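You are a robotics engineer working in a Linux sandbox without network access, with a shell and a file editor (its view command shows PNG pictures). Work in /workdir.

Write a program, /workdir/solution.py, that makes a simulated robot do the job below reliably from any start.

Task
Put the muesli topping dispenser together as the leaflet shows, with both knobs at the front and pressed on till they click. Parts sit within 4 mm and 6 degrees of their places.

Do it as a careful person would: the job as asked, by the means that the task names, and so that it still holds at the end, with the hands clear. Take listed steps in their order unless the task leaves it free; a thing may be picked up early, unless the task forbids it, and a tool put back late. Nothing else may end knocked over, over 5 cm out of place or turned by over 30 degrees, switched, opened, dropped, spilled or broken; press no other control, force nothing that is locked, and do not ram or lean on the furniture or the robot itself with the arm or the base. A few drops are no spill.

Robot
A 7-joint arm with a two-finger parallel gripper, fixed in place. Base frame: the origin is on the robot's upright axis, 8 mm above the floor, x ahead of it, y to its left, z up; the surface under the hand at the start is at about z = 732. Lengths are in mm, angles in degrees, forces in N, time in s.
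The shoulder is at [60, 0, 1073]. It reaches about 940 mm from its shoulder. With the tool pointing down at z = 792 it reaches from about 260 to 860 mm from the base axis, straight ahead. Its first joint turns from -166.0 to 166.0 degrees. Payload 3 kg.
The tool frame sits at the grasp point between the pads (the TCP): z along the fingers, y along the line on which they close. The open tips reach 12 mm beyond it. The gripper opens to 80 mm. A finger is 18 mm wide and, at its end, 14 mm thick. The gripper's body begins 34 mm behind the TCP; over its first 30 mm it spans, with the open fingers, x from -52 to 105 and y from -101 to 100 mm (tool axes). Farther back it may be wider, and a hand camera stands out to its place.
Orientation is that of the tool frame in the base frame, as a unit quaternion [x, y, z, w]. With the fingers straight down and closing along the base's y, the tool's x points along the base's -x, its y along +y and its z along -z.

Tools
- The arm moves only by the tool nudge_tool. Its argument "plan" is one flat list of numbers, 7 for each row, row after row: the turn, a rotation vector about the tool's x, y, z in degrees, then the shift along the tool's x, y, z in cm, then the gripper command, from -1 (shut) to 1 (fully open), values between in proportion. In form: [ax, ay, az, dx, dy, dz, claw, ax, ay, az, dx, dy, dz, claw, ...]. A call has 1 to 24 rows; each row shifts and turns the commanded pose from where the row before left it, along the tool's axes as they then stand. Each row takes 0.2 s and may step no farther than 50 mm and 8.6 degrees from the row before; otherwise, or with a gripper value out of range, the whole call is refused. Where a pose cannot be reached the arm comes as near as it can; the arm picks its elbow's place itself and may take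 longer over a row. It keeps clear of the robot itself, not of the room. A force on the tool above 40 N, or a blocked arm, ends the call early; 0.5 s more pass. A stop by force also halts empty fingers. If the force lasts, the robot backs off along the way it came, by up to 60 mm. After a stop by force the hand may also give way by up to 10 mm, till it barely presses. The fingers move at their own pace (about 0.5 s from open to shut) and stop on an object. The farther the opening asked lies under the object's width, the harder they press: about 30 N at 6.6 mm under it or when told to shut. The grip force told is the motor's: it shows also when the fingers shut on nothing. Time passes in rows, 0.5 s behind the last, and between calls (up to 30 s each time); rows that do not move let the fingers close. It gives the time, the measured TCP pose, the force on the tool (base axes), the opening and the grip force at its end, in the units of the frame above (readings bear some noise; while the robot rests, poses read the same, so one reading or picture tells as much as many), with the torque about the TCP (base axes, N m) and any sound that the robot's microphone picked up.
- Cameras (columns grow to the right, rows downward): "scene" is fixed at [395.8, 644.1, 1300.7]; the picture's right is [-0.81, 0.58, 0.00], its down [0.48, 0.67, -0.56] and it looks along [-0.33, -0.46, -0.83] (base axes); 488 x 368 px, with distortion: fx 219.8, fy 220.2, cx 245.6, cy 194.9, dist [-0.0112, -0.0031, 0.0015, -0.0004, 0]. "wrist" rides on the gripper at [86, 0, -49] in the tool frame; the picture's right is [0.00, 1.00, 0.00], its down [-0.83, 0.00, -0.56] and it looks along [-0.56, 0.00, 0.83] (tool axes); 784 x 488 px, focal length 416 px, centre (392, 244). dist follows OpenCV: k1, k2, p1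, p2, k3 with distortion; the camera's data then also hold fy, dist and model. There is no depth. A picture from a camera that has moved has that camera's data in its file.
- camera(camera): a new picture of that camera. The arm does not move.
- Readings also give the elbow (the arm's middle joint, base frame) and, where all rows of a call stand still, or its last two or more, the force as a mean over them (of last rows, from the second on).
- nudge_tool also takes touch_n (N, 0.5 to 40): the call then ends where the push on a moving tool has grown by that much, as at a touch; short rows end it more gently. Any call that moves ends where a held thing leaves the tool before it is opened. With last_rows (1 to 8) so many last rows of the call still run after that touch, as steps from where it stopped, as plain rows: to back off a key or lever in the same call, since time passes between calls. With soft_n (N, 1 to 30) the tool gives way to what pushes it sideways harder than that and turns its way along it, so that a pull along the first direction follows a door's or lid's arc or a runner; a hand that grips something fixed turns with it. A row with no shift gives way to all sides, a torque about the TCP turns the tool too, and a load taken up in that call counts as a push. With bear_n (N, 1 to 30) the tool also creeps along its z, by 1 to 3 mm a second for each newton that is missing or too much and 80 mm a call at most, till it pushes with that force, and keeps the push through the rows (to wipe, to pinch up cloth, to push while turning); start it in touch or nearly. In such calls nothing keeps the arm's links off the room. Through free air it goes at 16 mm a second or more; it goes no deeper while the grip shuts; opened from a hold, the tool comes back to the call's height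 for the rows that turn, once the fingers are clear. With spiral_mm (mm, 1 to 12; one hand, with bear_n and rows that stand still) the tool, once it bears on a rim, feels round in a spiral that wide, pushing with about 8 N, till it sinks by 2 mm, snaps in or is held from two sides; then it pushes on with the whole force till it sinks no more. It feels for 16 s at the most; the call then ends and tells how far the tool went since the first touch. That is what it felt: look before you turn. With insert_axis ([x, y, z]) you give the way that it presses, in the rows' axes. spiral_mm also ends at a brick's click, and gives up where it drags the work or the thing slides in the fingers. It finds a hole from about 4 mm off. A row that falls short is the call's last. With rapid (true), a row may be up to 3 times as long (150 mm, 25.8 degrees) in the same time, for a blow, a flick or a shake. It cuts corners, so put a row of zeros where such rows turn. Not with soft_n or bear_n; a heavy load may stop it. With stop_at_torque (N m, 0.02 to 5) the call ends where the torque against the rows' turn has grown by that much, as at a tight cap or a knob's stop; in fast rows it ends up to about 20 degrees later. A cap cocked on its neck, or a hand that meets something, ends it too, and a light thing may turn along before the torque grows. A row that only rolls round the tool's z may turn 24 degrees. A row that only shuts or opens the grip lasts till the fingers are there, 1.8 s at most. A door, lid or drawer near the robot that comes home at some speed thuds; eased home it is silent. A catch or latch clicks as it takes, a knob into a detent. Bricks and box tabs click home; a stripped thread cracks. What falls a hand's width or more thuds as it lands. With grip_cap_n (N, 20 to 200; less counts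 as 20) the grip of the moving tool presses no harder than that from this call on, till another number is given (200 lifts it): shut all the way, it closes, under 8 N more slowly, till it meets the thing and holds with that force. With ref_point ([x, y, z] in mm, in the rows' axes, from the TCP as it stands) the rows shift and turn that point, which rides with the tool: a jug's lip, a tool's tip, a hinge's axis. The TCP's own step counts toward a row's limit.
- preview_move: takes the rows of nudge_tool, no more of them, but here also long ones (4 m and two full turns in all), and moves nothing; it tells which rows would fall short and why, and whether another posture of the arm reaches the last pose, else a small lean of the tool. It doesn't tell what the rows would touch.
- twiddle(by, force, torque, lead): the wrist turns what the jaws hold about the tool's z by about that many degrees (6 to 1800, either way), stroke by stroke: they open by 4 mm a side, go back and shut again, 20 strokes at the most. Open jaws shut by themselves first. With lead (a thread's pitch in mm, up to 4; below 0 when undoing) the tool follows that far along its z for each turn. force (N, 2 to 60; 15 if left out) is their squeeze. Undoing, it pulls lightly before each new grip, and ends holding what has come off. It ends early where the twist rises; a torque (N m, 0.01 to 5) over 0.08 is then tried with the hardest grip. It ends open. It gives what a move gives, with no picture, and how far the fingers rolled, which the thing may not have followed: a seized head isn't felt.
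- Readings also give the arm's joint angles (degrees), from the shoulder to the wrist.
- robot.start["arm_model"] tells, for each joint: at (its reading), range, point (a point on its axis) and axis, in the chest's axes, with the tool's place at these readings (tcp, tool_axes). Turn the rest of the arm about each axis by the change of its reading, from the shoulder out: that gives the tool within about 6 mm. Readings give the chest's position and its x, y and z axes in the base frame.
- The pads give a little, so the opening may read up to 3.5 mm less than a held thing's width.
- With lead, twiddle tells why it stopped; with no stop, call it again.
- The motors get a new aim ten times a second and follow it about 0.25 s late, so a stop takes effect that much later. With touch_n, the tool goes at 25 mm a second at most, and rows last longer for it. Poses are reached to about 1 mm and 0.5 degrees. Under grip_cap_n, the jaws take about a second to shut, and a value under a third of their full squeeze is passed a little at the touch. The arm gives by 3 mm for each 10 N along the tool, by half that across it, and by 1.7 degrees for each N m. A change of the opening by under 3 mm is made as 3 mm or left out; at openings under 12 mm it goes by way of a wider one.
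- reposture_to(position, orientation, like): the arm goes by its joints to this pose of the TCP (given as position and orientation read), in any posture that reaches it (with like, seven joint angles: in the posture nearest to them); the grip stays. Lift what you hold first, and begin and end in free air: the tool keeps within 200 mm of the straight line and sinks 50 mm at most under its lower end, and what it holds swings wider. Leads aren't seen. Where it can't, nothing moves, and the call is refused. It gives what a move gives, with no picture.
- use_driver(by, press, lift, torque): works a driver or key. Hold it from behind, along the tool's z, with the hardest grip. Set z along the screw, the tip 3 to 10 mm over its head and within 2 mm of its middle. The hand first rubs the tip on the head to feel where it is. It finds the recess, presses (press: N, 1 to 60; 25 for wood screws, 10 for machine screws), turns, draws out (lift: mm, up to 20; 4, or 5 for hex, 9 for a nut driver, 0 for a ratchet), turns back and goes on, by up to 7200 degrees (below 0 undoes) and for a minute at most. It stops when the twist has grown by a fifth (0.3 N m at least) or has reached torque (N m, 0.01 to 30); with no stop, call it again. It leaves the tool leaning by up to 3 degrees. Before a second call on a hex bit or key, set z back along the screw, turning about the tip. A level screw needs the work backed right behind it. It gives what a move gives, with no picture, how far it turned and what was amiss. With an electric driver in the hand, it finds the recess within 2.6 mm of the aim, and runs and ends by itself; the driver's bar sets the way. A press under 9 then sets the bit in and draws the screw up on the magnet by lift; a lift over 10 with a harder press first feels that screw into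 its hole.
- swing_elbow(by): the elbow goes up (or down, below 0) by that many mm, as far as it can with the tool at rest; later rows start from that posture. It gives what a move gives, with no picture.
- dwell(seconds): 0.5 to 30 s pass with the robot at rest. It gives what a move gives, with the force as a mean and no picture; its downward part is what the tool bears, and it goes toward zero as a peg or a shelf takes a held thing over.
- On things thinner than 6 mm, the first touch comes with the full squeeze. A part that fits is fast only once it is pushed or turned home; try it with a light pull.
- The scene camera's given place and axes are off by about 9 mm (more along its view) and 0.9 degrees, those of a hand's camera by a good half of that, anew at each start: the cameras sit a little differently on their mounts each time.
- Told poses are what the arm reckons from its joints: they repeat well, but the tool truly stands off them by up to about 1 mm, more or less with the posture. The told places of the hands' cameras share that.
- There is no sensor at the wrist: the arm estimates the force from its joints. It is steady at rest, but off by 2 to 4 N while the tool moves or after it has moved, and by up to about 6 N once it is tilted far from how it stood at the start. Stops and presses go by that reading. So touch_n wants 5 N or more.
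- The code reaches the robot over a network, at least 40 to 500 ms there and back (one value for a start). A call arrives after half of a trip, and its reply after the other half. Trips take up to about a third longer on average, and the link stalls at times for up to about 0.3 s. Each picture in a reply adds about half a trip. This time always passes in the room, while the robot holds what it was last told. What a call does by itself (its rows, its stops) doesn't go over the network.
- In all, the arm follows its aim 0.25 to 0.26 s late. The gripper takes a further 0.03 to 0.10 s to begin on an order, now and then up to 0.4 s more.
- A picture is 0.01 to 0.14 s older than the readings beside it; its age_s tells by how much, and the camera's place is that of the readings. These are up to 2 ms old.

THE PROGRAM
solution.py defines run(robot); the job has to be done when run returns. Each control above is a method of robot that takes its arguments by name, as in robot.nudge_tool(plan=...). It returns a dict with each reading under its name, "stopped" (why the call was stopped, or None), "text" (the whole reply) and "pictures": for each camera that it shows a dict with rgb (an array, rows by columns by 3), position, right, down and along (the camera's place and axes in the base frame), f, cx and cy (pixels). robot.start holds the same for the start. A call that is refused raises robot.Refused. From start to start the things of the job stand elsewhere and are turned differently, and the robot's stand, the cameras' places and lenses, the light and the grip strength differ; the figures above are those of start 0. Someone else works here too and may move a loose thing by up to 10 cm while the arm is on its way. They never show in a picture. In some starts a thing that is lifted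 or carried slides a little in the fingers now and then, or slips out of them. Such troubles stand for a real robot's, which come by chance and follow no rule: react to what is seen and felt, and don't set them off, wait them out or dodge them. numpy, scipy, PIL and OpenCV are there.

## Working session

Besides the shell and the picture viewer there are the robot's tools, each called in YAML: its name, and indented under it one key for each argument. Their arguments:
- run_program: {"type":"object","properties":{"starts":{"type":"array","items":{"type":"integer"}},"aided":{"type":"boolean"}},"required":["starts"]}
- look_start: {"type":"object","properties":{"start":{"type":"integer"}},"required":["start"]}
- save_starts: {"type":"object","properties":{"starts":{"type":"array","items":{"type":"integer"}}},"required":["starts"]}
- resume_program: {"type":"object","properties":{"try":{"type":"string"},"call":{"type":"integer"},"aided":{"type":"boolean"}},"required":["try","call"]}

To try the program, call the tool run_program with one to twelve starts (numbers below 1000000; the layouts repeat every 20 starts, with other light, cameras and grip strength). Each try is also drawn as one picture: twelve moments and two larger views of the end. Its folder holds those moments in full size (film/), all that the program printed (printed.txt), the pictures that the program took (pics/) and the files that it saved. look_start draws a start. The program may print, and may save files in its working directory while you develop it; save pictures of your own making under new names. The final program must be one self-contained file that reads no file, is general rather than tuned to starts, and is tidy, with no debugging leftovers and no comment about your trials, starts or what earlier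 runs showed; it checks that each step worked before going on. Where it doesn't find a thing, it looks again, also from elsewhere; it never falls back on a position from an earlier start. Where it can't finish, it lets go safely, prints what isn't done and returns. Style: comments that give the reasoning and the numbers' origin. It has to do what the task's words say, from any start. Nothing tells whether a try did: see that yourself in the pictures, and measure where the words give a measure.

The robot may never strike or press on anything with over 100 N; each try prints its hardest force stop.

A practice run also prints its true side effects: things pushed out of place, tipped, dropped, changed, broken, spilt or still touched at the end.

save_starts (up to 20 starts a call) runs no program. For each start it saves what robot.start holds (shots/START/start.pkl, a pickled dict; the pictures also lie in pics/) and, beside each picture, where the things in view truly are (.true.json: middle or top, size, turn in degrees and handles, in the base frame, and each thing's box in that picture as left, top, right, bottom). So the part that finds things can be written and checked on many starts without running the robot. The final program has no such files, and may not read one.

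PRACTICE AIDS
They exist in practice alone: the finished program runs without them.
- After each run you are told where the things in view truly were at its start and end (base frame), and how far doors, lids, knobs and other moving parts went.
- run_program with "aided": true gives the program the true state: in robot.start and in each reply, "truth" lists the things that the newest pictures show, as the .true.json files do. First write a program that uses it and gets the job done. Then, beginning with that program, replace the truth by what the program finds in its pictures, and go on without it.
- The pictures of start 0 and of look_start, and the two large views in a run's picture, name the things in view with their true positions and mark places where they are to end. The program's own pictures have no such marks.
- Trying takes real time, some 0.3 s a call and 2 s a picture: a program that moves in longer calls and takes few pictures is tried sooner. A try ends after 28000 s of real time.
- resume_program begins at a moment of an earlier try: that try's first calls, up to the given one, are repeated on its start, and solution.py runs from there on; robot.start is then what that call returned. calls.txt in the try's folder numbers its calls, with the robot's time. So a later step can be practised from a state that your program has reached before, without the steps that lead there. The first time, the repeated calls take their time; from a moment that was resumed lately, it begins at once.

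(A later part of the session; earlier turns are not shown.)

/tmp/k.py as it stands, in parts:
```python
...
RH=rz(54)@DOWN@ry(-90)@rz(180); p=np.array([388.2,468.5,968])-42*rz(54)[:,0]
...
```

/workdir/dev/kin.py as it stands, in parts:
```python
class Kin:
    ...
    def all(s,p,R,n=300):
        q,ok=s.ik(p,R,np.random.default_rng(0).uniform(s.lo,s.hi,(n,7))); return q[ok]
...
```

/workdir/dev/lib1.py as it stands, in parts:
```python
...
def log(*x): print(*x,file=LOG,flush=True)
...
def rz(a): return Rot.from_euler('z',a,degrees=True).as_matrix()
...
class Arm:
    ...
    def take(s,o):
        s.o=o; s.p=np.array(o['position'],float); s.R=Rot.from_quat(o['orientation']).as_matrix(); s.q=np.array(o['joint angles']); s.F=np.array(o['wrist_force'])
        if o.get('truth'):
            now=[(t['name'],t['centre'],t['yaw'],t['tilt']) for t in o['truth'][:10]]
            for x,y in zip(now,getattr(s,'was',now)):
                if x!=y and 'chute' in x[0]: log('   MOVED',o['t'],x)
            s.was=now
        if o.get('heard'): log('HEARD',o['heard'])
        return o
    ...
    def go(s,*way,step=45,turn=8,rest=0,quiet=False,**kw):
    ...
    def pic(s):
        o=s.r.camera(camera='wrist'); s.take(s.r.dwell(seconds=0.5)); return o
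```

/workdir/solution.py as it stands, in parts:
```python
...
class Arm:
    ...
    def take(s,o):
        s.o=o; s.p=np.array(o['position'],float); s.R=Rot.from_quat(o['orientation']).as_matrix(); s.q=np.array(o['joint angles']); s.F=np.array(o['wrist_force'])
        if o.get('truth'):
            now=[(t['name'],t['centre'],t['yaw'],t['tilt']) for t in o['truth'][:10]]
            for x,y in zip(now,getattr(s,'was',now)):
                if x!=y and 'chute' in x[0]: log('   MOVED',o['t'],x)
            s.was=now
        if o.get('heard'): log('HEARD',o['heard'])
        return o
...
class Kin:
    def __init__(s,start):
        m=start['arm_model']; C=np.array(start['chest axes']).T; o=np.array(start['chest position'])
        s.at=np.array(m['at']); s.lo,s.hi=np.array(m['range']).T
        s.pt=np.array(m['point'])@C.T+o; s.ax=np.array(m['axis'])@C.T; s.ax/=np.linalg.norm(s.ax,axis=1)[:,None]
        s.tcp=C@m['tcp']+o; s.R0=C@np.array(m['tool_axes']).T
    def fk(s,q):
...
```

resume_program:
  try: "011_start4"
  call: 68
  aided: true

```text
start 4: the program ran to its end; ended at 107 s after 11 calls; force stops 0; side effects: md knob0 is still touched; picture: runs/013_start4/film.png
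truly, at the start (base frame, mm): cream chute middle [155.0, 622.0, 778.0], turned -37.0 degrees; green paddle wheel middle [634.0, 276.0, 788.0], turned -38.0 degrees; clear hopper middle [207.0, 672.0, 798.0], turned 131.0 degrees; hopper lid middle [690.0, 355.0, 757.0], turned -38.0 degrees; cream chute middle [253.0, 587.0, 778.0], turned 128.0 degrees; green paddle wheel middle [715.0, 213.0, 788.0], turned -38.0 degrees; clear hopper middle [326.0, 647.0, 798.0], turned -37.0 degrees; hopper lid middle [778.0, 286.0, 757.0], turned -38.0 degrees; black knob middle [571.0, 203.0, 753.0], turned 142.0 degrees; black knob middle [659.0, 134.0, 753.0], turned 142.0 degrees; wheel rest middle [675.0, 244.0, 750.0], turned -38.0 degrees; wheel tray middle [675.0, 244.0, 744.0], turned -38.0 degrees
truly, at the end (base frame, mm): cream chute middle [155.0, 622.0, 778.0], turned -37.0 degrees; green paddle wheel middle [504.0, 420.0, 837.0], turned 137.0 degrees; clear hopper middle [207.0, 673.0, 798.0], turned 132.0 degrees; hopper lid middle [690.0, 355.0, 757.0], turned -38.0 degrees; cream chute middle [509.0, 424.0, 829.0], turned 138.0 degrees; green paddle wheel middle [715.0, 213.0, 788.0], turned -38.0 degrees; clear hopper middle [326.0, 647.0, 798.0], turned -37.0 degrees; hopper lid middle [778.0, 286.0, 757.0], turned -38.0 degrees; black knob middle [479.0, 393.0, 836.0], turned -44.0 degrees; black knob middle [659.0, 134.0, 753.0], turned 142.0 degrees; dispenser stand middle [467.0, 453.0, 777.0], turned -42.0 degrees; wheel rest middle [675.0, 244.0, 750.0], turned -38.0 degrees; wheel tray middle [675.0, 244.0, 744.0], turned -38.0 degrees; chute tray middle [241.0, 635.0, 744.0], turned -37.0 degrees; topping dispenser leaflet middle [683.0,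 719.0, 870.0], turned -43.0 degrees
```

```bash
cd /workdir; d=$(ls -d runs/* | tail -1); grep -v MOVED $d/log.txt | cut -c1-300
```

```text
[-0.5 -3.   0.4] [ 0.5 -2.1  0.1]
[-0.7 -2.5  0.7] [  2.6 -10.9   1.4]
[-0.7 -2.6  0.3] [  2.3 -14.7   4.2]
[-0.7 -2.6  0.2] [  2.4 -15.1   7.1]
[-0.8 -2.3 -0.2] [  3.  -18.   10.4]
[-0.9 -1.9 -0.3] [  2.8 -20.6  13.2]
[-0.7 -1.3 -0.6] [  1.1 -23.9  15.6]
[-0.9 -1.2 -0.6] [  2.4 -25.3  16.1]
HEARD snap
[-0.6  0.2 -0.7] [ -1.3 -20.2  19.8]
[('green paddle wheel', [504.0, 420.0, 836.0], 137.0, 91), ('cream chute', [509.0, 424.0, 829.0], 138.0, 0), ('black knob', [479.0, 393.0, 836.0], -44.0, 92), ('dispenser stand', [467.0, 453.0, 777.0], -42.0, 0), ('topping dispenser leaflet', [683.0, 719.0, 870.0], -43.0, 0)]
```

```bash
cd /workdir; cat > dev/run4.py <<'EOF'
def run(robot):
    a=Arm(robot); RH=a.R; ey=RH[:,2]; ex=np.cross(ey,ez); B=np.array([ex,ey,ez]).T; tip=a.p+20*ey; F0=a.F
    def mv(d,tw=0,**kw):
        o=a.go((a.cp+d,RH@rz(tw)),rest=2,quiet=True,**kw); log(tw,(a.p-tip)@B,(a.F-F0)@B,a.o['ft_torque']); return o.get('heard')
    mv(17*ey,step=2)
    for i,d in enumerate([4*ey]+[ey-ez]*8+[ey]*6):
        if mv(d,(22,8)[i%2],turn=3): break
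    log([(t['name'],t['centre'],t['yaw'],t['tilt']) for t in a.pic()['truth'] if 'stand' in t['name'] or t['centre'][2]>820])
EOF
cat dev/lib1.py dev/kin.py dev/run4.py > solution.py
```

```text
(no output)
```

resume_program:
  try: "011_start4"
  call: 68
  aided: true

```text
start 4: the program ran to its end; ended at 110 s after 9 calls; force stops 0; side effects: md knob0 is still touched; picture: runs/014_start4/film.png
truly, at the start (base frame, mm): cream chute middle [155.0, 622.0, 778.0], turned -37.0 degrees; green paddle wheel middle [634.0, 276.0, 788.0], turned -38.0 degrees; clear hopper middle [207.0, 672.0, 798.0], turned 131.0 degrees; hopper lid middle [690.0, 355.0, 757.0], turned -38.0 degrees; cream chute middle [253.0, 587.0, 778.0], turned 128.0 degrees; green paddle wheel middle [715.0, 213.0, 788.0], turned -38.0 degrees; clear hopper middle [326.0, 647.0, 798.0], turned -37.0 degrees; hopper lid middle [778.0, 286.0, 757.0], turned -38.0 degrees; black knob middle [571.0, 203.0, 753.0], turned 142.0 degrees; black knob middle [659.0, 134.0, 753.0], turned 142.0 degrees; wheel rest middle [675.0, 244.0, 750.0], turned -38.0 degrees; wheel tray middle [675.0, 244.0, 744.0], turned -38.0 degrees
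truly, at the end (base frame, mm): cream chute middle [155.0, 622.0, 778.0], turned -37.0 degrees; green paddle wheel middle [504.0, 419.0, 837.0], turned 137.0 degrees; clear hopper middle [207.0, 673.0, 798.0], turned 132.0 degrees; hopper lid middle [690.0, 355.0, 757.0], turned -38.0 degrees; cream chute middle [509.0, 424.0, 829.0], turned 138.0 degrees; green paddle wheel middle [715.0, 213.0, 788.0], turned -38.0 degrees; clear hopper middle [326.0, 647.0, 798.0], turned -37.0 degrees; hopper lid middle [778.0, 286.0, 757.0], turned -38.0 degrees; black knob middle [479.0, 393.0, 836.0], turned -44.0 degrees; black knob middle [659.0, 134.0, 753.0], turned 142.0 degrees; dispenser stand middle [467.0, 453.0, 777.0], turned -42.0 degrees; wheel rest middle [675.0, 244.0, 750.0], turned -38.0 degrees; wheel tray middle [675.0, 244.0, 744.0], turned -38.0 degrees; chute tray middle [241.0, 635.0, 744.0], turned -37.0 degrees; topping dispenser leaflet middle [683.0, 719.0, 870.0], turned -43.0 degrees
```

```bash
cd /workdir; d=$(ls -d runs/* | tail -1); grep -v MOVED $d/log.txt | cut -c1-300
```

```text
0 [-0.5 -3.   0.4] [ 0.5 -2.1  0.1] [0.16, 0.12, 0.05]
22 [-0.5 -2.5  0.6] [ 1.1 -9.6  2.1] [0.36, 0.25, -0.1]
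8 [-0.3 -2.5  0.3] [  2.8 -14.3   3.8] [0.17, 0.38, 0.16]
22 [-0.5 -2.1 -0.2] [  2.  -15.4   8.7] [0.32, 0.27, -0.07]
8 [-0.3 -1.6 -0.3] [  1.1 -16.4  10.4] [0.36, 0.14, -0.2]
22 [-0.8 -1.4 -0.6] [  1.2 -17.8  14.9] [0.26, 0.25, -0.18]
HEARD snap
8 [-1.1  0.1 -0.5] [  0.9 -19.5  17.4] [0.25, 0.23, 0.11]
[('green paddle wheel', [504.0, 420.0, 837.0], 137.0, 91), ('cream chute', [509.0, 424.0, 829.0], 138.0, 0), ('black knob', [479.0, 393.0, 836.0], -44.0, 92), ('dispenser stand', [467.0, 453.0, 777.0], -42.0, 0), ('topping dispenser leaflet', [683.0, 719.0, 870.0], -43.0, 0)]
```

```bash
mkdir -p /workdir/src; cd /workdir; cat > src/10_geometry.py <<'EOF'
import itertools

import cv2
import numpy as np
from scipy.ndimage import maximum_filter
from scipy.spatial.transform import Rotation

# ---------------------------------------------------------------- geometry

EX, EY, UP = np.eye(3)


def unit(v):
    v = np.asarray(v, float)
    return v / np.maximum(np.linalg.norm(v, axis=-1, keepdims=True), 1e-9)


def turn(rotvec):
    """Rotation matrix of a rotation vector in degrees."""
    return Rotation.from_rotvec(rotvec, degrees=True).as_matrix()


def rotvec_of(R):
    return Rotation.from_matrix(R).as_rotvec(degrees=True)


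def heading(v):
    return float(np.degrees(np.arctan2(v[1], v[0])))


def wrap(angle, period=360.0):
    return (angle + period / 2) % period - period / 2


def angle_between(a, b):
    return float(np.degrees(np.arccos(np.clip(unit(a) @ unit(b), -1, 1))))


class Pose:
    """A rigid transform. `a @ b` chains two, calling one maps points."""

    def __init__(self, p=(0, 0, 0), R=None):
        self.p = np.array(p, float)
        self.R = np.eye(3) if R is None else np.array(R, float)

    def __matmul__(self, other):
        return Pose(self.p + self.R @ other.p, self.R @ other.R)

    def __call__(self, points):
        return np.asarray(points, float) @ self.R.T + self.p

    def inv(self):
        return Pose(-self.p @ self.R, self.R.T)

    def moved(self, shift):
        return Pose(self.p + shift, self.R)

    def gap(self, other):
        return float(np.linalg.norm(self.p - other.p))


EOF
cat > src/20_shape.py <<'EOF'
# ---------------------------------------------------------------- shapes


class Shape:
    """Edges that a camera can see on a thing, and boxes that stand for its bulk.

    An edge sample is a row: point, direction, radius, group. A radius other than 0 marks the
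    outline of a cylinder, which lies that far beside the axis whatever the viewpoint.
    """

    def __init__(self, spacing):
        self.spacing = spacing
        self.edges = np.zeros((0, 8))
        self.boxes = []  # (pose, half sizes) of what blocks the view

    def line(self, a, b, radius=0.0, group=0):
        a, b = np.array(a, float), np.array(b, float)
        n = max(1, round(np.linalg.norm(b - a) / self.spacing))
        rows = [[*(a + (b - a) * (i + 0.5) / n), *unit(b - a), radius, group] for i in range(n)]
        self.edges = np.vstack([self.edges, rows])

    def rect(self, x0, x1, y0, y1, z, corner=0.0, group=0):
        for y in (y0, y1):
            self.line((x0 + corner, y, z), (x1 - corner, y, z), group=group)
        for x in (x0, x1):
            self.line((x, y0 + corner, z), (x, y1 - corner, z), group=group)

    def square(self, half, z, corner=0.0, group=0):
        self.rect(-half, half, -half, half, z, corner, group)

    def circle(self, radius, z, group=0):
        n = max(12, round(2 * np.pi * radius / self.spacing))
        a = np.arange(n) * 2 * np.pi / n
        rows = [[radius * c, radius * s, z, -s, c, 0, 0, group] for c, s in zip(np.cos(a), np.sin(a))]
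        self.edges = np.vstack([self.edges, rows])

    def box(self, x0, x1, y0, y1, z0, z1, yaw=0.0):
        low, high = np.array([x0, y0, z0], float), np.array([x1, y1, z1], float)
        R = turn(yaw * UP)
        self.boxes.append((Pose(R @ (low + high) / 2, R), np.abs(high - low) / 2))

    def cylinder(self, radius, z0, z1, group=0):
        for side in (-1, 1):
            self.line((0, 0, z0), (0, 0, z1), side * radius, group)
        for yaw in (0, 45, 90, 135):  # four slabs that make up the inscribed octagon
            self.box(-0.92 * radius, 0.92 * radius, -0.38 * radius, 0.38 * radius, z0, z1, yaw)


EOF
cat > src/30_vision.py <<'EOF'
# ---------------------------------------------------------------- pictures

# The hand camera's told place on the tool; its axes are the picture's right, down and along.
NOMINAL_MOUNT = Pose((86.5, 0, -48.5), np.array([[0, 1, 0], [-0.8264, 0, -0.5630], [-0.5630, 0, 0.8264]]).T)


class View:
    """One picture of the hand camera, with the tool's pose and its colour gradients."""

    def __init__(self, picture, width):
        told = Pose(picture["position"], np.array([picture["right"], picture["down"], picture["along"]]).T)
        self.tool = told @ NOMINAL_MOUNT.inv()
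        self.width = width
        self.rgb = np.asarray(picture["rgb"], np.uint8)
        self.f = picture["f"]
        self.centre = np.array([picture["cx"], picture["cy"]]) - 0.5
        self.size = np.array(self.rgb.shape[1::-1])
        # In logarithms an edge is as strong in shadow as in light; the 40 keeps the grain of
        # the darkest areas from counting as edges.
        soft = cv2.GaussianBlur(np.log(self.rgb.astype(np.float32) + 40), (0, 0), 0.6)
        self.gx = cv2.Sobel(soft, -1, 1, 0, scale=1 / 8)
        self.gy = cv2.Sobel(soft, -1, 0, 1, scale=1 / 8)
        # Most of a picture is plain surface, so the median gradient measures the grain.
        self.grain = max(0.003, float(np.median(np.linalg.norm(self.gx[::3, ::3], axis=2))))
        self.blockers = []  # boxes of a thing in the hand
        self.mount(NOMINAL_MOUNT)

    def mount(self, mount):
        self.camera = self.tool @ mount

    def project(self, points, camera=None):
        camera = camera or self.camera
        q = (points - camera.p) @ camera.R
        return q[..., :2] / np.maximum(q[..., 2:], 1.0) * self.f + self.centre

    def inside(self, uv, margin=3):
        return np.all((uv > margin) & (uv < self.size - 1 - margin), axis=-1)

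    def edge_profiles(self, uv, normal, reach):
        """Edges met along each normal within `reach` px: their offsets and a strength of 0 to 1."""
        steps = np.arange(-reach - 1, reach + 2)
        tangent = normal[:, ::-1] * (1, -1)
        line = uv[:, None] + steps[:, None] * normal[:, None]
        gx = gy = 0
        for side in (-1.5, 0, 1.5):  # averaging along the edge lifts faint ones out of the grain
            at = (line + side * tangent[:, None]).astype(np.float32)
            gx = gx + cv2.remap(self.gx, at, None, cv2.INTER_LINEAR) / 3
            gy = gy + cv2.remap(self.gy, at, None, cv2.INTER_LINEAR) / 3
        nx, ny = normal[:, :1, None], normal[:, 1:, None]
        across = np.linalg.norm(gx * nx + gy * ny, axis=2)
        along = np.linalg.norm(gx * ny - gy * nx, axis=2)[:, 1:-1]
        left, mid, right = across[:, :-2], across[:, 1:-1], across[:, 2:]
        peak = (mid > left) & (mid >= right) & (along < 0.35 * mid)
        offset = steps[1:-1] + 0.5 * (right - left) / np.maximum(2 * mid - left - right, 1e-9) * peak
        return offset, peak * mid ** 2 / (mid ** 2 + (3 * self.grain) ** 2)


def hidden(points, eye, boxes):
    """Which points lie behind a box. Boxes count 0.4 mm smaller, so as not to hide their own edges."""
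    out = np.zeros(len(points), bool)
    for pose, half in boxes:
        start = (eye - pose.p) @ pose.R
        ray = (points - eye) @ pose.R + 1e-9
        a, b = (0.4 - half - start) / ray, (half - 0.4 - start) / ray
        enter, leave = np.minimum(a, b).max(1), np.maximum(a, b).min(1)
        out |= (enter < leave) & (enter < 1) & (leave > 0)
    return out


def finger_boxes(width):
    """The fingers in the tool frame: 18 x 14 mm at the tip, thickening to 27 mm at the root."""
    boxes = []
    for side in (-1, 1):
        for z0, z1, thick, wide in ((-8, 12, 15, 18), (-20, -8, 22, 21), (-36, -20, 27, 21)):
            middle = (0, side * (width + thick) / 2, (z0 + z1) / 2)
            boxes.append((Pose(middle), np.array([wide, thick, z1 - z0]) / 2))
    return boxes


def placed_boxes(boxes, pose, scale=1.0, grow=0.0):
    return [(pose @ Pose(b.p * scale, b.R), half * scale + grow) for b, half in boxes]


def edge_points(edges, pose, scale, eye):
    """Where edge samples lie in the base frame as seen from `eye`, and their directions."""
    points, directions = pose(edges[:, :3] * scale), edges[:, 3:6] @ pose.R.T
    if edges[:, 6].any():
        points = points + edges[:, 6:7] * scale * unit(np.cross(directions, points - eye))
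    return points, directions


EOF
cat > dev/geo.py <<'EOF'
import sys,json,glob
from PIL import Image
for f in ('10_geometry','20_shape','30_vision'): exec(open(f'/workdir/src/{f}.py').read())
np.set_printoptions(suppress=True,precision=2,linewidth=200)
def loadpic(f):
    d=json.load(open(f[:-4]+'.json')); d['rgb']=np.array(Image.open(f).convert('RGB')); return d
class FS(Shape):
    """fixed sample counts, for shape fitting"""
    def line(self,a,b,radius=0.,group=0):
        sp=self.spacing; self.spacing=np.linalg.norm(np.array(b,float)-a)/12; Shape.line(self,a,b,radius,group); self.spacing=sp
    def circle(self,r,z,group=0):
        sp=self.spacing; self.spacing=2*np.pi*r/32; Shape.circle(self,r,z,group); self.spacing=sp
def mountof(d): return NOMINAL_MOUNT@Pose([d['c0'],d['c1'],d['c2']],turn([d['c3'],d['c4'],d['c5']]))
def gfit(build,d,sig,views,sched=(6,4,3,2,1.5,1,1,.7,.7),verbose=True):
    """build(d,view)-> list of (shape,pose,scale)"""
    d=dict(d); d0=dict(d); keys=list(sig)
    def uvs(d):
        out=[]; items=build(d)
        for v in views:
            cam=v.tool@mountof(d); f0=v.f; v.f=f0*d.get('fs',1)
            out.append([v.project(edge_points(sh.edges,po(v) if callable(po) and not isinstance(po,Pose) else po,sc,cam.p)[0],cam) for sh,po,sc in items]); v.f=f0
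        return out
    for s in sched:
        U=uvs(d); D=[uvs({**d,k:d[k]+sig[k]*.01}) for k in keys]; A=[];b=[];W=[]; items=build(d); per=[]
        for i,v in enumerate(views):
            v.mount(mountof(d)); its=[(sh,po(v) if not isinstance(po,Pose) else po,sc,isinstance(po,Pose)) for sh,po,sc in items]
            boxes=sum([placed_boxes(sh.boxes,po,sc) for sh,po,sc,_ in its],[]); v.dbg=[]; rr=[]
            for j,(sh,po,sc,world) in enumerate(its):
                P,T=edge_points(sh.edges,po,sc,v.camera.p); uv=U[i][j]; t=v.project(P+T)-v.project(P); n=unit(t[:,::-1]*(1,-1))
                ok=v.inside(uv)&~hidden(P,v.camera.p,boxes+(placed_boxes(finger_boxes(v.width),v.tool,grow=1.5) if world else []))
                if not ok.any(): continue
                off,st=v.edge_profiles(uv[ok],n[ok],int(3*s+1)); w=st*np.exp(-off**2/2/(1.5*s)**2); m=w.argmax(1); r=np.arange(len(m))
                A.append(np.stack([((Dk[i][j]-uv)*n).sum(1)[ok]*100 for Dk in D],1)); b.append(off[r,m]); W.append(w[r,m]); v.dbg.append((uv[ok],w[r,m],off[r,m],np.where(ok)[0])); rr.append(w[r,m])
            per.append(np.concatenate(rr).mean() if rr else 0)
        A=np.vstack(A);b=np.concatenate(b);W=np.concatenate(W)
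        x0=np.array([(d[k]-d0[k])/sig[k] for k in keys]); Hh=A.T@(A*W[:,None])/s**2+np.eye(len(keys))
        x=np.linalg.solve(Hh,A.T@(W*b)/s**2-x0)
        for k,xx in zip(keys,x): d[k]+=xx*sig[k]
    sd=np.sqrt(np.diag(np.linalg.inv(Hh)))
    if verbose: print('rms %.2f'%np.sqrt((W*b*b).sum()/W.sum()),np.array(per),' '.join('%s=%.*f(%.2f)'%(k,4 if sig[k]<.2 else 2,d[k],e*sig[k]) for k,e in zip(keys,sd)))
    return d
def draw(views,out,cols=3,size=(520,390),crop=True):
    M=Image.new('RGB',(size[0]*cols,size[1]*((len(views)+cols-1)//cols)))
    for i,v in enumerate(views):
        if not v.dbg: continue
        uv=np.vstack([x[0] for x in v.dbg]); w=np.concatenate([x[1] for x in v.dbg])
        lo,hi=(uv.min(0)-15,uv.max(0)+15) if crop else (np.zeros(2),v.size); k=min(np.array(size)/(hi-lo)); c=(lo+hi)/2
        T=np.array([[k,0,size[0]/2-k*c[0]],[0,k,size[1]/2-k*c[1]]]); im=cv2.warpAffine((255*(v.rgb/255.)**.7).astype(np.uint8),T,size,flags=cv2.INTER_CUBIC)
        for p,ww in zip(uv@T[:,:2].T+T[:,2],w): cv2.circle(im,tuple(np.round(p).astype(int).tolist()),1,(0,90,255) if ww>.4 else (255,0,0),-1)
        M.paste(Image.fromarray(im),(i%cols*size[0],i//cols*size[1]))
    M.save(out)
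EOF
cat > dev/fit_stand.py <<'EOF'
exec(open('/workdir/dev/geo.py').read())
fs=['002_start0/pics/000','002_start0/pics/009','002_start0/pics/011','002_start0/pics/014','003_start0/pics/011','003_start0/pics/014','003_start0/pics/021','003_start0/pics/018','003_start0/pics/030']
fs=[f'runs/{f}_wrist.png' for f in fs]+sorted(glob.glob('runs/004_start0/pics/*wrist.png'))[1:2]+sorted(glob.glob('runs/007_start0/pics/*wrist.png'))[-5:-4]
views=[View(loadpic(f),80) for f in fs]
def stand(d):
    s=FS(1); s.rect(-100,100,-d['by'],d['by'],d['bz']); s.rect(-100,100,-d['by'],d['by'],0); s.box(-100,100,-d['by'],d['by'],0,d['bz'])
    for z in (d['sz'],d['sz0']): s.rect(-d['sx'],d['sx'],d['sy0'],d['sy1'],z)
    s.line((-d['sx'],d['seam'],d['sz']),(d['sx'],d['seam'],d['sz']))
    h=d['h'];hy=d['hy']
    for k in (-1,1):
        for z in (d['sz'],d['sz0']): s.rect(k*d['hx']-h,k*d['hx']+h,hy-h,hy+h,z)
        s.rect(k*d['lx']-d['lw'],k*d['lx']+d['lw'],d['ly0'],d['ly1'],d['bz'])
        s.box(k*(d['hx']+h),k*d['sx'],d['sy0'],d['sy1'],d['sz0'],d['sz'])
    s.box(-d['hx']+h,d['hx']-h,d['sy0'],d['sy1'],d['sz0'],d['sz']); s.box(-d['sx'],d['sx'],d['sy0'],hy-h,d['sz0'],d['sz']); s.box(-d['sx'],d['sx'],hy+h,d['sy1'],d['sz0'],d['sz']); s.box(-d['sx'],d['sx'],d['seam'],d['sy1'],0,d['sz'])
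    return [(s,Pose((d['x'],d['y'],d['z']),turn(d['yaw']*UP)),d['s'])]
d=dict(c0=4.3,c1=0,c2=0,c3=0,c4=0,c5=0,x=345,y=494,z=732,yaw=-36,s=.962,by=70,bz=8,sz=78,sz0=70,sx=88,sy0=-27,sy1=55,seam=42,h=21,hy=5,hx=52,lx=52,lw=34,ly0=-66,ly1=-46,fs=1)
cam=dict(c0=5,c1=5,c2=5,c3=.5,c4=.5,c5=.5)
best=None
for c0 in (-4,4):
  for c1 in (-3,3):
   for c2 in (-4,4):
    e=gfit(stand,{**d,'c0':c0,'c1':c1,'c2':c2},cam,views,(5,3,2,1),False); sc=np.mean(np.concatenate([x[1] for v in views for x in v.dbg]))
    if best is None or sc>best[0]: best=(sc,e)
d=best[1]
d=gfit(stand,d,{**cam,**dict(x=2,y=2,z=2,yaw=1,s=.01),**{k:2 for k in 'by bz sz sz0 sx sy0 sy1 seam h hy hx lx lw ly0 ly1'.split()}},views,(3,2,2,1.5,1,1,.7,.7))
json.dump(d,open('/workdir/dev/cal0.json','w'))
draw(views[:4]+views[6:7]+views[-1:],'/tmp/a.png')
gfit(stand,d,{**cam,**dict(x=2,y=2,z=2,yaw=1,s=.01,fs=.02)},views,(1,.7,.7))
EOF
time python3 dev/fit_stand.py
```

```text
rms 0.54 [0.79 0.78 0.73 0.66 0.52 0.77 0.   0.   0.55 0.78 0.55] c0=1.85(0.08) c1=-2.62(0.08) c2=-0.41(0.08) c3=-0.07(0.02) c4=0.37(0.02) c5=-0.32(0.01) x=344.48(0.08) y=492.27(0.10) z=733.16(0.13) yaw=-35.96(0.02) s=0.9547(0.00) by=70.66(0.14) bz=11.23(0.13) sz=77.71(0.15) sz0=70.27(0.15) sx=90.05(0.07) sy0=-25.42(0.14) sy1=57.62(0.17) seam=43.78(0.16) h=21.70(0.02) hy=6.42(0.14) hx=52.01(0.04) lx=52.44(0.04) lw=34.07(0.04) ly0=-67.16(0.15) ly1=-44.82(0.15)
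rms 0.52 [0.81 0.79 0.73 0.69 0.58 0.81 0.   0.   0.54 0.81 0.54] c0=2.09(0.08) c1=-2.75(0.08) c2=0.42(0.24) c3=-0.12(0.02) c4=0.31(0.02) c5=-0.30(0.01) x=344.51(0.03) y=492.27(0.03) z=733.28(0.04) yaw=-35.98(0.02) s=0.9549(0.00) fs=0.9953(0.00)
real	0m4.683s
user	0m5.243s
sys	0m0.229s
```

View /tmp/a.png

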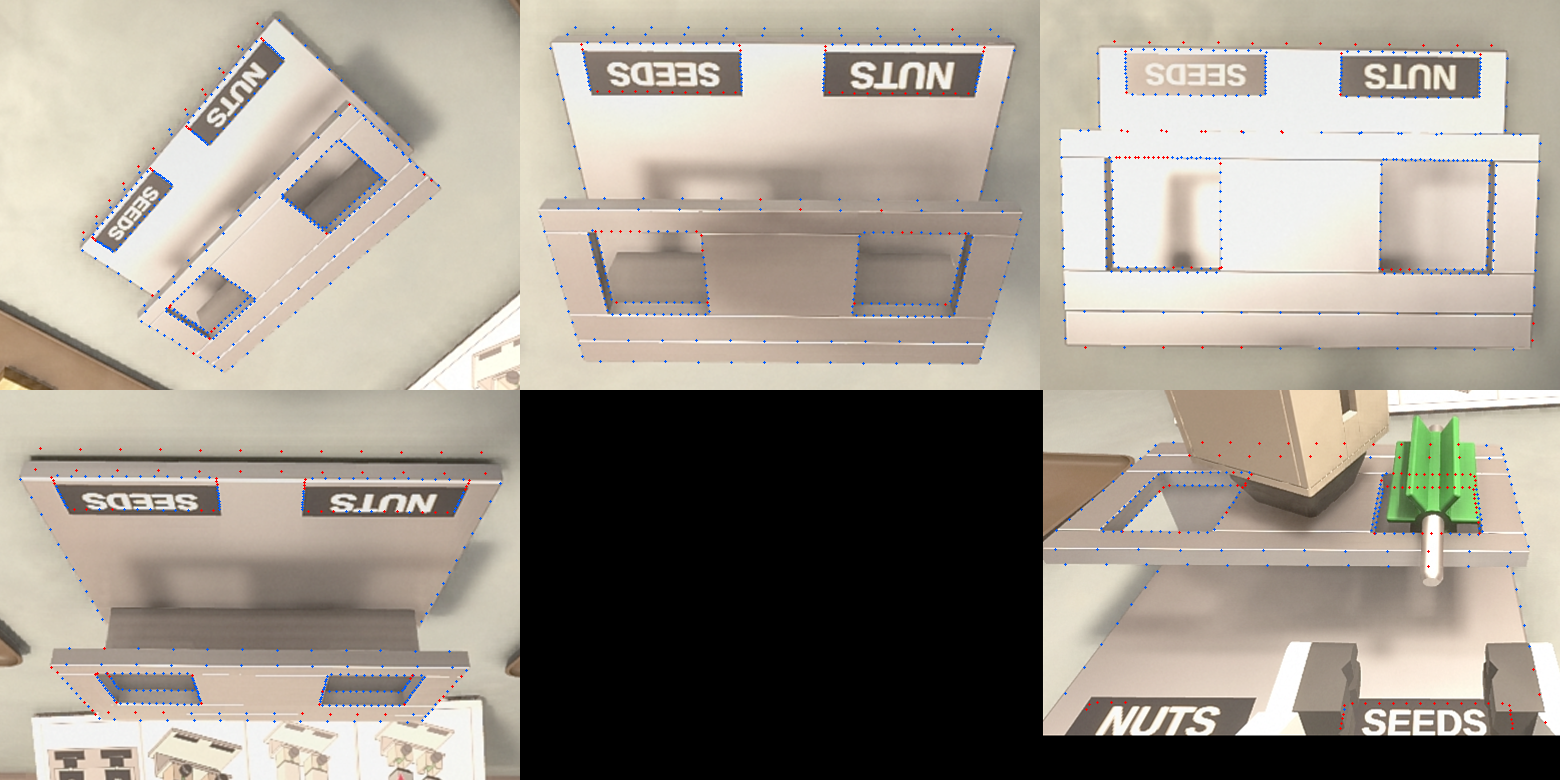

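```bash
cd /workdir; cat > src/50_arm.py <<'EOF'
# ---------------------------------------------------------------- the arm

# Tool axes with the fingers down and the camera looking along +x, and with the fingers along
# +x and the camera on top.
FINGERS_DOWN = np.diag([-1.0, 1.0, -1.0])
FINGERS_LEVEL = np.array([UP, -EY, EX]).T


class Setback(Exception):
    """A step did not work out; the caller looks again and plans anew."""


class Kinematics:
    """The arm's geometry from robot.start["arm_model"]; all methods take many postures at once."""

    def __init__(self, start):
        model = start["arm_model"]
        chest = Pose(start["chest position"], np.array(start["chest axes"]).T)
        self.at = np.array(model["at"])
        self.low, self.high = np.array(model["range"]).T
        self.points = chest(model["point"])
        self.axes = unit(np.array(model["axis"]) @ chest.R.T)
        self.tool = chest @ Pose(model["tcp"], np.array(model["tool_axes"]).T)
        self.shoulder = self.points[0]

    def forward(self, q):
        """TCP positions, tool axes, and a point and the axis of each joint."""
        q = np.atleast_2d(q)
        R, shift = np.tile(np.eye(3), (len(q), 1, 1)), np.zeros((len(q), 3))
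        points, axes = [], []
        for j in range(7):
            points.append(R @ self.points[j] + shift)
            axes.append(R @ self.axes[j])
            R = R @ turn((q[:, j] - self.at[j])[:, None] * self.axes[j])
            shift = points[-1] - R @ self.points[j]
        return R @ self.tool.p + shift, R @ self.tool.R, np.stack(points, 1), np.stack(axes, 1)

    def pose(self, q):
        p, R = self.forward(q)[:2]
        return Pose(p[0], R[0])

    def solve(self, q, p, R=None):
        """Damped least squares from the postures q to position p (and axes R). 300 mm weigh as 1 rad."""
        q = np.atleast_2d(q).astype(float)
        for _ in range(50):
            tcp, tool_axes, points, axes = self.forward(q)
            error, J = (p - tcp) / 300, np.cross(axes, tcp[:, None] - points) / 300
            if R is not None:
                error = np.hstack([error, np.radians(rotvec_of(R @ tool_axes.transpose(0, 2, 1)))])
                J = np.concatenate([J, axes], 2)
            arrived = np.linalg.norm(error, axis=1) < 0.003
            if arrived.all():
                break
            damped = J.transpose(0, 2, 1) @ J + 0.003 * np.eye(J.shape[2])
            step = (J @ np.linalg.solve(damped, error[..., None]))[..., 0]
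            step *= np.minimum(1, 0.3 / (np.abs(step).max(1, keepdims=True) + 1e-9))
            q = np.clip(q + np.degrees(step), self.low + 2, self.high - 2)
        return q, arrived

    def margin(self, q):
        return np.minimum(q - self.low, self.high - q).min(-1)

    def bearing(self, p):
        return heading(p - self.shoulder)

    def wrist_yaw(self, pose):
        """Turn of a downward tool against the arm's plane, within the last joint's range."""
        flat = pose.R @ FINGERS_DOWN
        yaw = np.degrees(np.arctan2(flat[1, 0] - flat[0, 1], flat[0, 0] + flat[1, 1]))
        middle = -(self.low[6] + self.high[6]) / 2
        return wrap(yaw - self.bearing(pose.p) - middle) + middle

    def elbow_up(self, pose):
        """An easy posture with the elbow up that reaches the pose, or None."""
        seed = [self.bearing(pose.p), 25, 0, 110, 0, 45, -self.wrist_yaw(pose)]
        q, arrived = self.solve(seed, pose.p, pose.R)
        q = q[0]
        # The arm is straight at 27 degrees of joint 4, and past 75 of joint 5 the wrist flips.
        easy = self.margin(q) > 8 and q[3] > 42 and abs(q[4]) < 75 and q[5] > 4
        return q if arrived[0] and easy else None

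    def elbow_out(self, pose):
        """The posture for a level tool that points away: elbow out to the right, wrist flipped."""
        seeds = np.array([self.bearing(pose.p) - 85, 78, 55, 145, 140, 62, -58])
        seeds = seeds + np.random.default_rng(0).normal(0, 15, (40, 7))
        q, arrived = self.solve(seeds, pose.p, pose.R)
        heights = self.forward(q)[2][:, :, 2] - pose.p[2]
        # Elbow and wrist have to stay above the tool, which itself is clear of the table.
        q = q[arrived & (heights[:, 3] > 80) & (heights[:, 4] > 0) & (q[:, 1] > 0) & (q[:, 4] > 0)]
        return q[self.margin(q).argmax()] if len(q) else None


class Arm:
    """Moves in the base frame on top of nudge_tool, whose rows count from the commanded pose."""

    def __init__(self, robot):
        self.robot = robot
        self.kin = Kinematics(robot.start)
        self.claw = 1.0
        self.sounds = []
        self.read(robot.start)
        self.aim = self.pose

    def read(self, reply):
        self.pose = Pose(reply["position"], Rotation.from_quat(reply["orientation"]).as_matrix())
        self.joints = np.array(reply["joint angles"])
        self.force = np.array(reply["wrist_force"])
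        self.width = reply["width"]
        if reply.get("heard"):
            self.sounds.append(str(reply["heard"]))
        return reply["stopped"]

    def move(self, *waypoints, step=40.0, swing=8.0, rest=0, **options):
        """Straight lines through the waypoints, `step` mm and `swing` degrees a row at most.

        Returns why the robot stopped early, or None.
        """
        path = [self.aim]
        for goal in waypoints:
            start = path[-1]
            rotation = rotvec_of(start.R.T @ goal.R)
            n = max(1, int(np.ceil(max(start.gap(goal) / step, np.linalg.norm(rotation) / swing))))
            for part in np.arange(1, n + 1) / n:
                path.append(Pose(start.p + (goal.p - start.p) * part, start.R @ turn(rotation * part)))
        path += path[-1:] * rest
        for first in range(0, len(path) - 1, 24):
            piece = path[first:first + 25]
            plan = []
            for a, b in zip(piece, piece[1:]):
                row = a.inv() @ b
                plan += [*rotvec_of(row.R), *row.p / 10, self.claw]
            stopped = self.read(self.robot.nudge_tool(plan=[float(x) for x in plan], **options))
            self.aim = piece[-1]
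            if stopped:
                self.aim = self.nearest_on(piece)
                return stopped
        return None

    def nearest_on(self, path):
        """After a stop the commanded pose lies on the path, as far along as the tool got."""
        places = []
        for a, b in zip(path, path[1:]):
            way = b.p - a.p
            part = np.clip((self.pose.p - a.p) @ way / (way @ way + 1e-9), 0, 1)
            places.append(Pose(a.p + way * part, a.R @ turn(rotvec_of(a.R.T @ b.R) * part)))
        return min(places, key=self.pose.gap)

    def wait(self, seconds=0.5):
        self.read(self.robot.dwell(seconds=seconds))

    def settle(self, goal, **speed):
        """Go to a pose in free air and come to rest on it, taking out any drift of the commanded pose."""
        for _ in range(3):
            stopped = self.move(goal, rest=3, **speed)
            if stopped:
                raise Setback(stopped)
            if self.pose.gap(goal) < 1.5 and np.linalg.norm(rotvec_of(goal.R.T @ self.pose.R)) < 0.7:
                return
            self.wait()
            self.aim = self.pose
        if self.pose.gap(goal) > 4:
            raise Setback("the arm falls short of its goal")

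    def grip(self, width):
        self.claw = float(np.clip(width / 40 - 1, -1, 1))
        self.move(self.aim)

    def reposture(self, goal, posture):
        """Change posture in short legs that keep the TCP near the straight line to the goal."""
        for leg_degrees in (30, 16):
            start, origin = self.joints, self.pose.p
            n = int(np.ceil(np.abs(posture - start).max() / leg_degrees))
            try:
                for part in np.arange(1, n) / max(n, 1):
                    q = self.kin.solve(start + (posture - start) * part, origin + (goal.p - origin) * part)[0][0]
                    self.leg(self.kin.pose(q), q)
                return self.leg(goal, posture)
            except self.robot.Refused:
                continue
        raise Setback("no way into the next posture")

    def leg(self, pose, posture):
        orientation = Rotation.from_matrix(pose.R).as_quat().tolist()
        stopped = self.read(self.robot.reposture_to(position=pose.p.tolist(), orientation=orientation,
                                                    like=posture.tolist()))
        self.aim = self.pose if stopped else pose
        if stopped:
            raise Setback(stopped)

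    def arc(self, goal, height):
        """Waypoints of a downward tool: up to `height`, round the shoulder, and down to the goal."""
        ends = []
        for pose in (self.aim, goal):
            bearing, yaw = self.kin.bearing(pose.p), self.kin.wrist_yaw(pose)
            lean = rotvec_of((turn((bearing + yaw) * UP) @ FINGERS_DOWN).T @ pose.R)
            radius = np.linalg.norm((pose.p - self.kin.shoulder)[:2])
            ends.append(np.array([bearing, yaw, radius, max(height, pose.p[2]), *lean]))
        change = np.abs(ends[1] - ends[0])
        length = np.linalg.norm([np.radians(change[0]) * max(ends[0][2], ends[1][2]), *change[2:4]])
        swing = np.linalg.norm([(ends[1] - ends[0])[:2].sum(), *change[4:]])
        waypoints = []
        for bearing, yaw, radius, z, *lean in np.linspace(*ends, 2 + int(max(length / 39, swing / 7.8))):
            p = self.kin.shoulder + turn(bearing * UP) @ EX * radius
            waypoints.append(Pose((*p[:2], z), turn((bearing + yaw) * UP) @ FINGERS_DOWN @ turn(lean)))
        return waypoints + [goal]


def viewpoint(eye, target):
    """The tool pose that puts the hand camera at `eye`, looking at `target`."""
    look = np.asarray(target, float) - eye
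    lean = angle_between(NOMINAL_MOUNT.R[:, 2], UP) - angle_between(look, -UP)
    R = turn(heading(look) * UP) @ FINGERS_DOWN @ turn(lean * EY)
    return Pose(eye - R @ NOMINAL_MOUNT.p, R)


EOF
cat > dev/collect.py <<'EOF'
def run(robot):
    import json
    a=Arm(robot); meta=[]
    def go(p,h=1000):
        if a.kin.elbow_up(p) is None: print('unreach',p.p.round(),end=' '); return False
        a.move(*a.arc(p,h)); a.settle(p); return True
    def pic(tag):
        o=robot.camera(camera='wrist'); meta.append(dict(tag=tag,width=a.width,truth=o['truth'],p=a.pose.p.tolist(),R=a.pose.R.tolist())); json.dump(meta,open('meta.json','w')); return o['truth']
    T=[]
    for az in (45,5):
        if go(Pose(a.kin.shoulder+turn(az*UP)@EX*420,turn(az*UP)@FINGERS_DOWN)): T+=pic('scan')
    st=[t for t in T if 'stand' in t['name']][0]; S=Pose((*st['centre'][:2],st['foot_top_z'][0]),turn(st['yaw']*UP))
    for eye,w in (((0,-150,260),80),((-130,-90,260),40),((130,-90,260),10),((130,30,270),60),((0,-70,330),80)):
        a.grip(w)
        if go(viewpoint(S(eye),S((0,0,40))),950): pic('stand')
    for x,tag in ((-300,'ctray'),(300,'wtray')):
        for dx,dy in ((-110,-190),(110,-190),(0,-110)):
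            if go(viewpoint(S((x+dx,dy,360)),S((x,20,30)))): pic(tag)
    for n in ('knob','paddle','lid','cream','clear'):
        for h,yaw in ((130,35),(70,-25)):
            t=[t for t in meta[-1]['truth'] if n in t['name']][0]; p=np.array([*t['centre'][:2],t['foot_top_z'][1]+h])
            for lean in (0,-12,-25):
                if go(Pose(p,turn((a.kin.bearing(p)+yaw)*UP)@FINGERS_DOWN@turn(lean*EY)),950 if h>100 else 0): pic(n); break
EOF
cat src/10* src/20* src/30* src/50* dev/collect.py > solution.py
```

```text
(no output)
```

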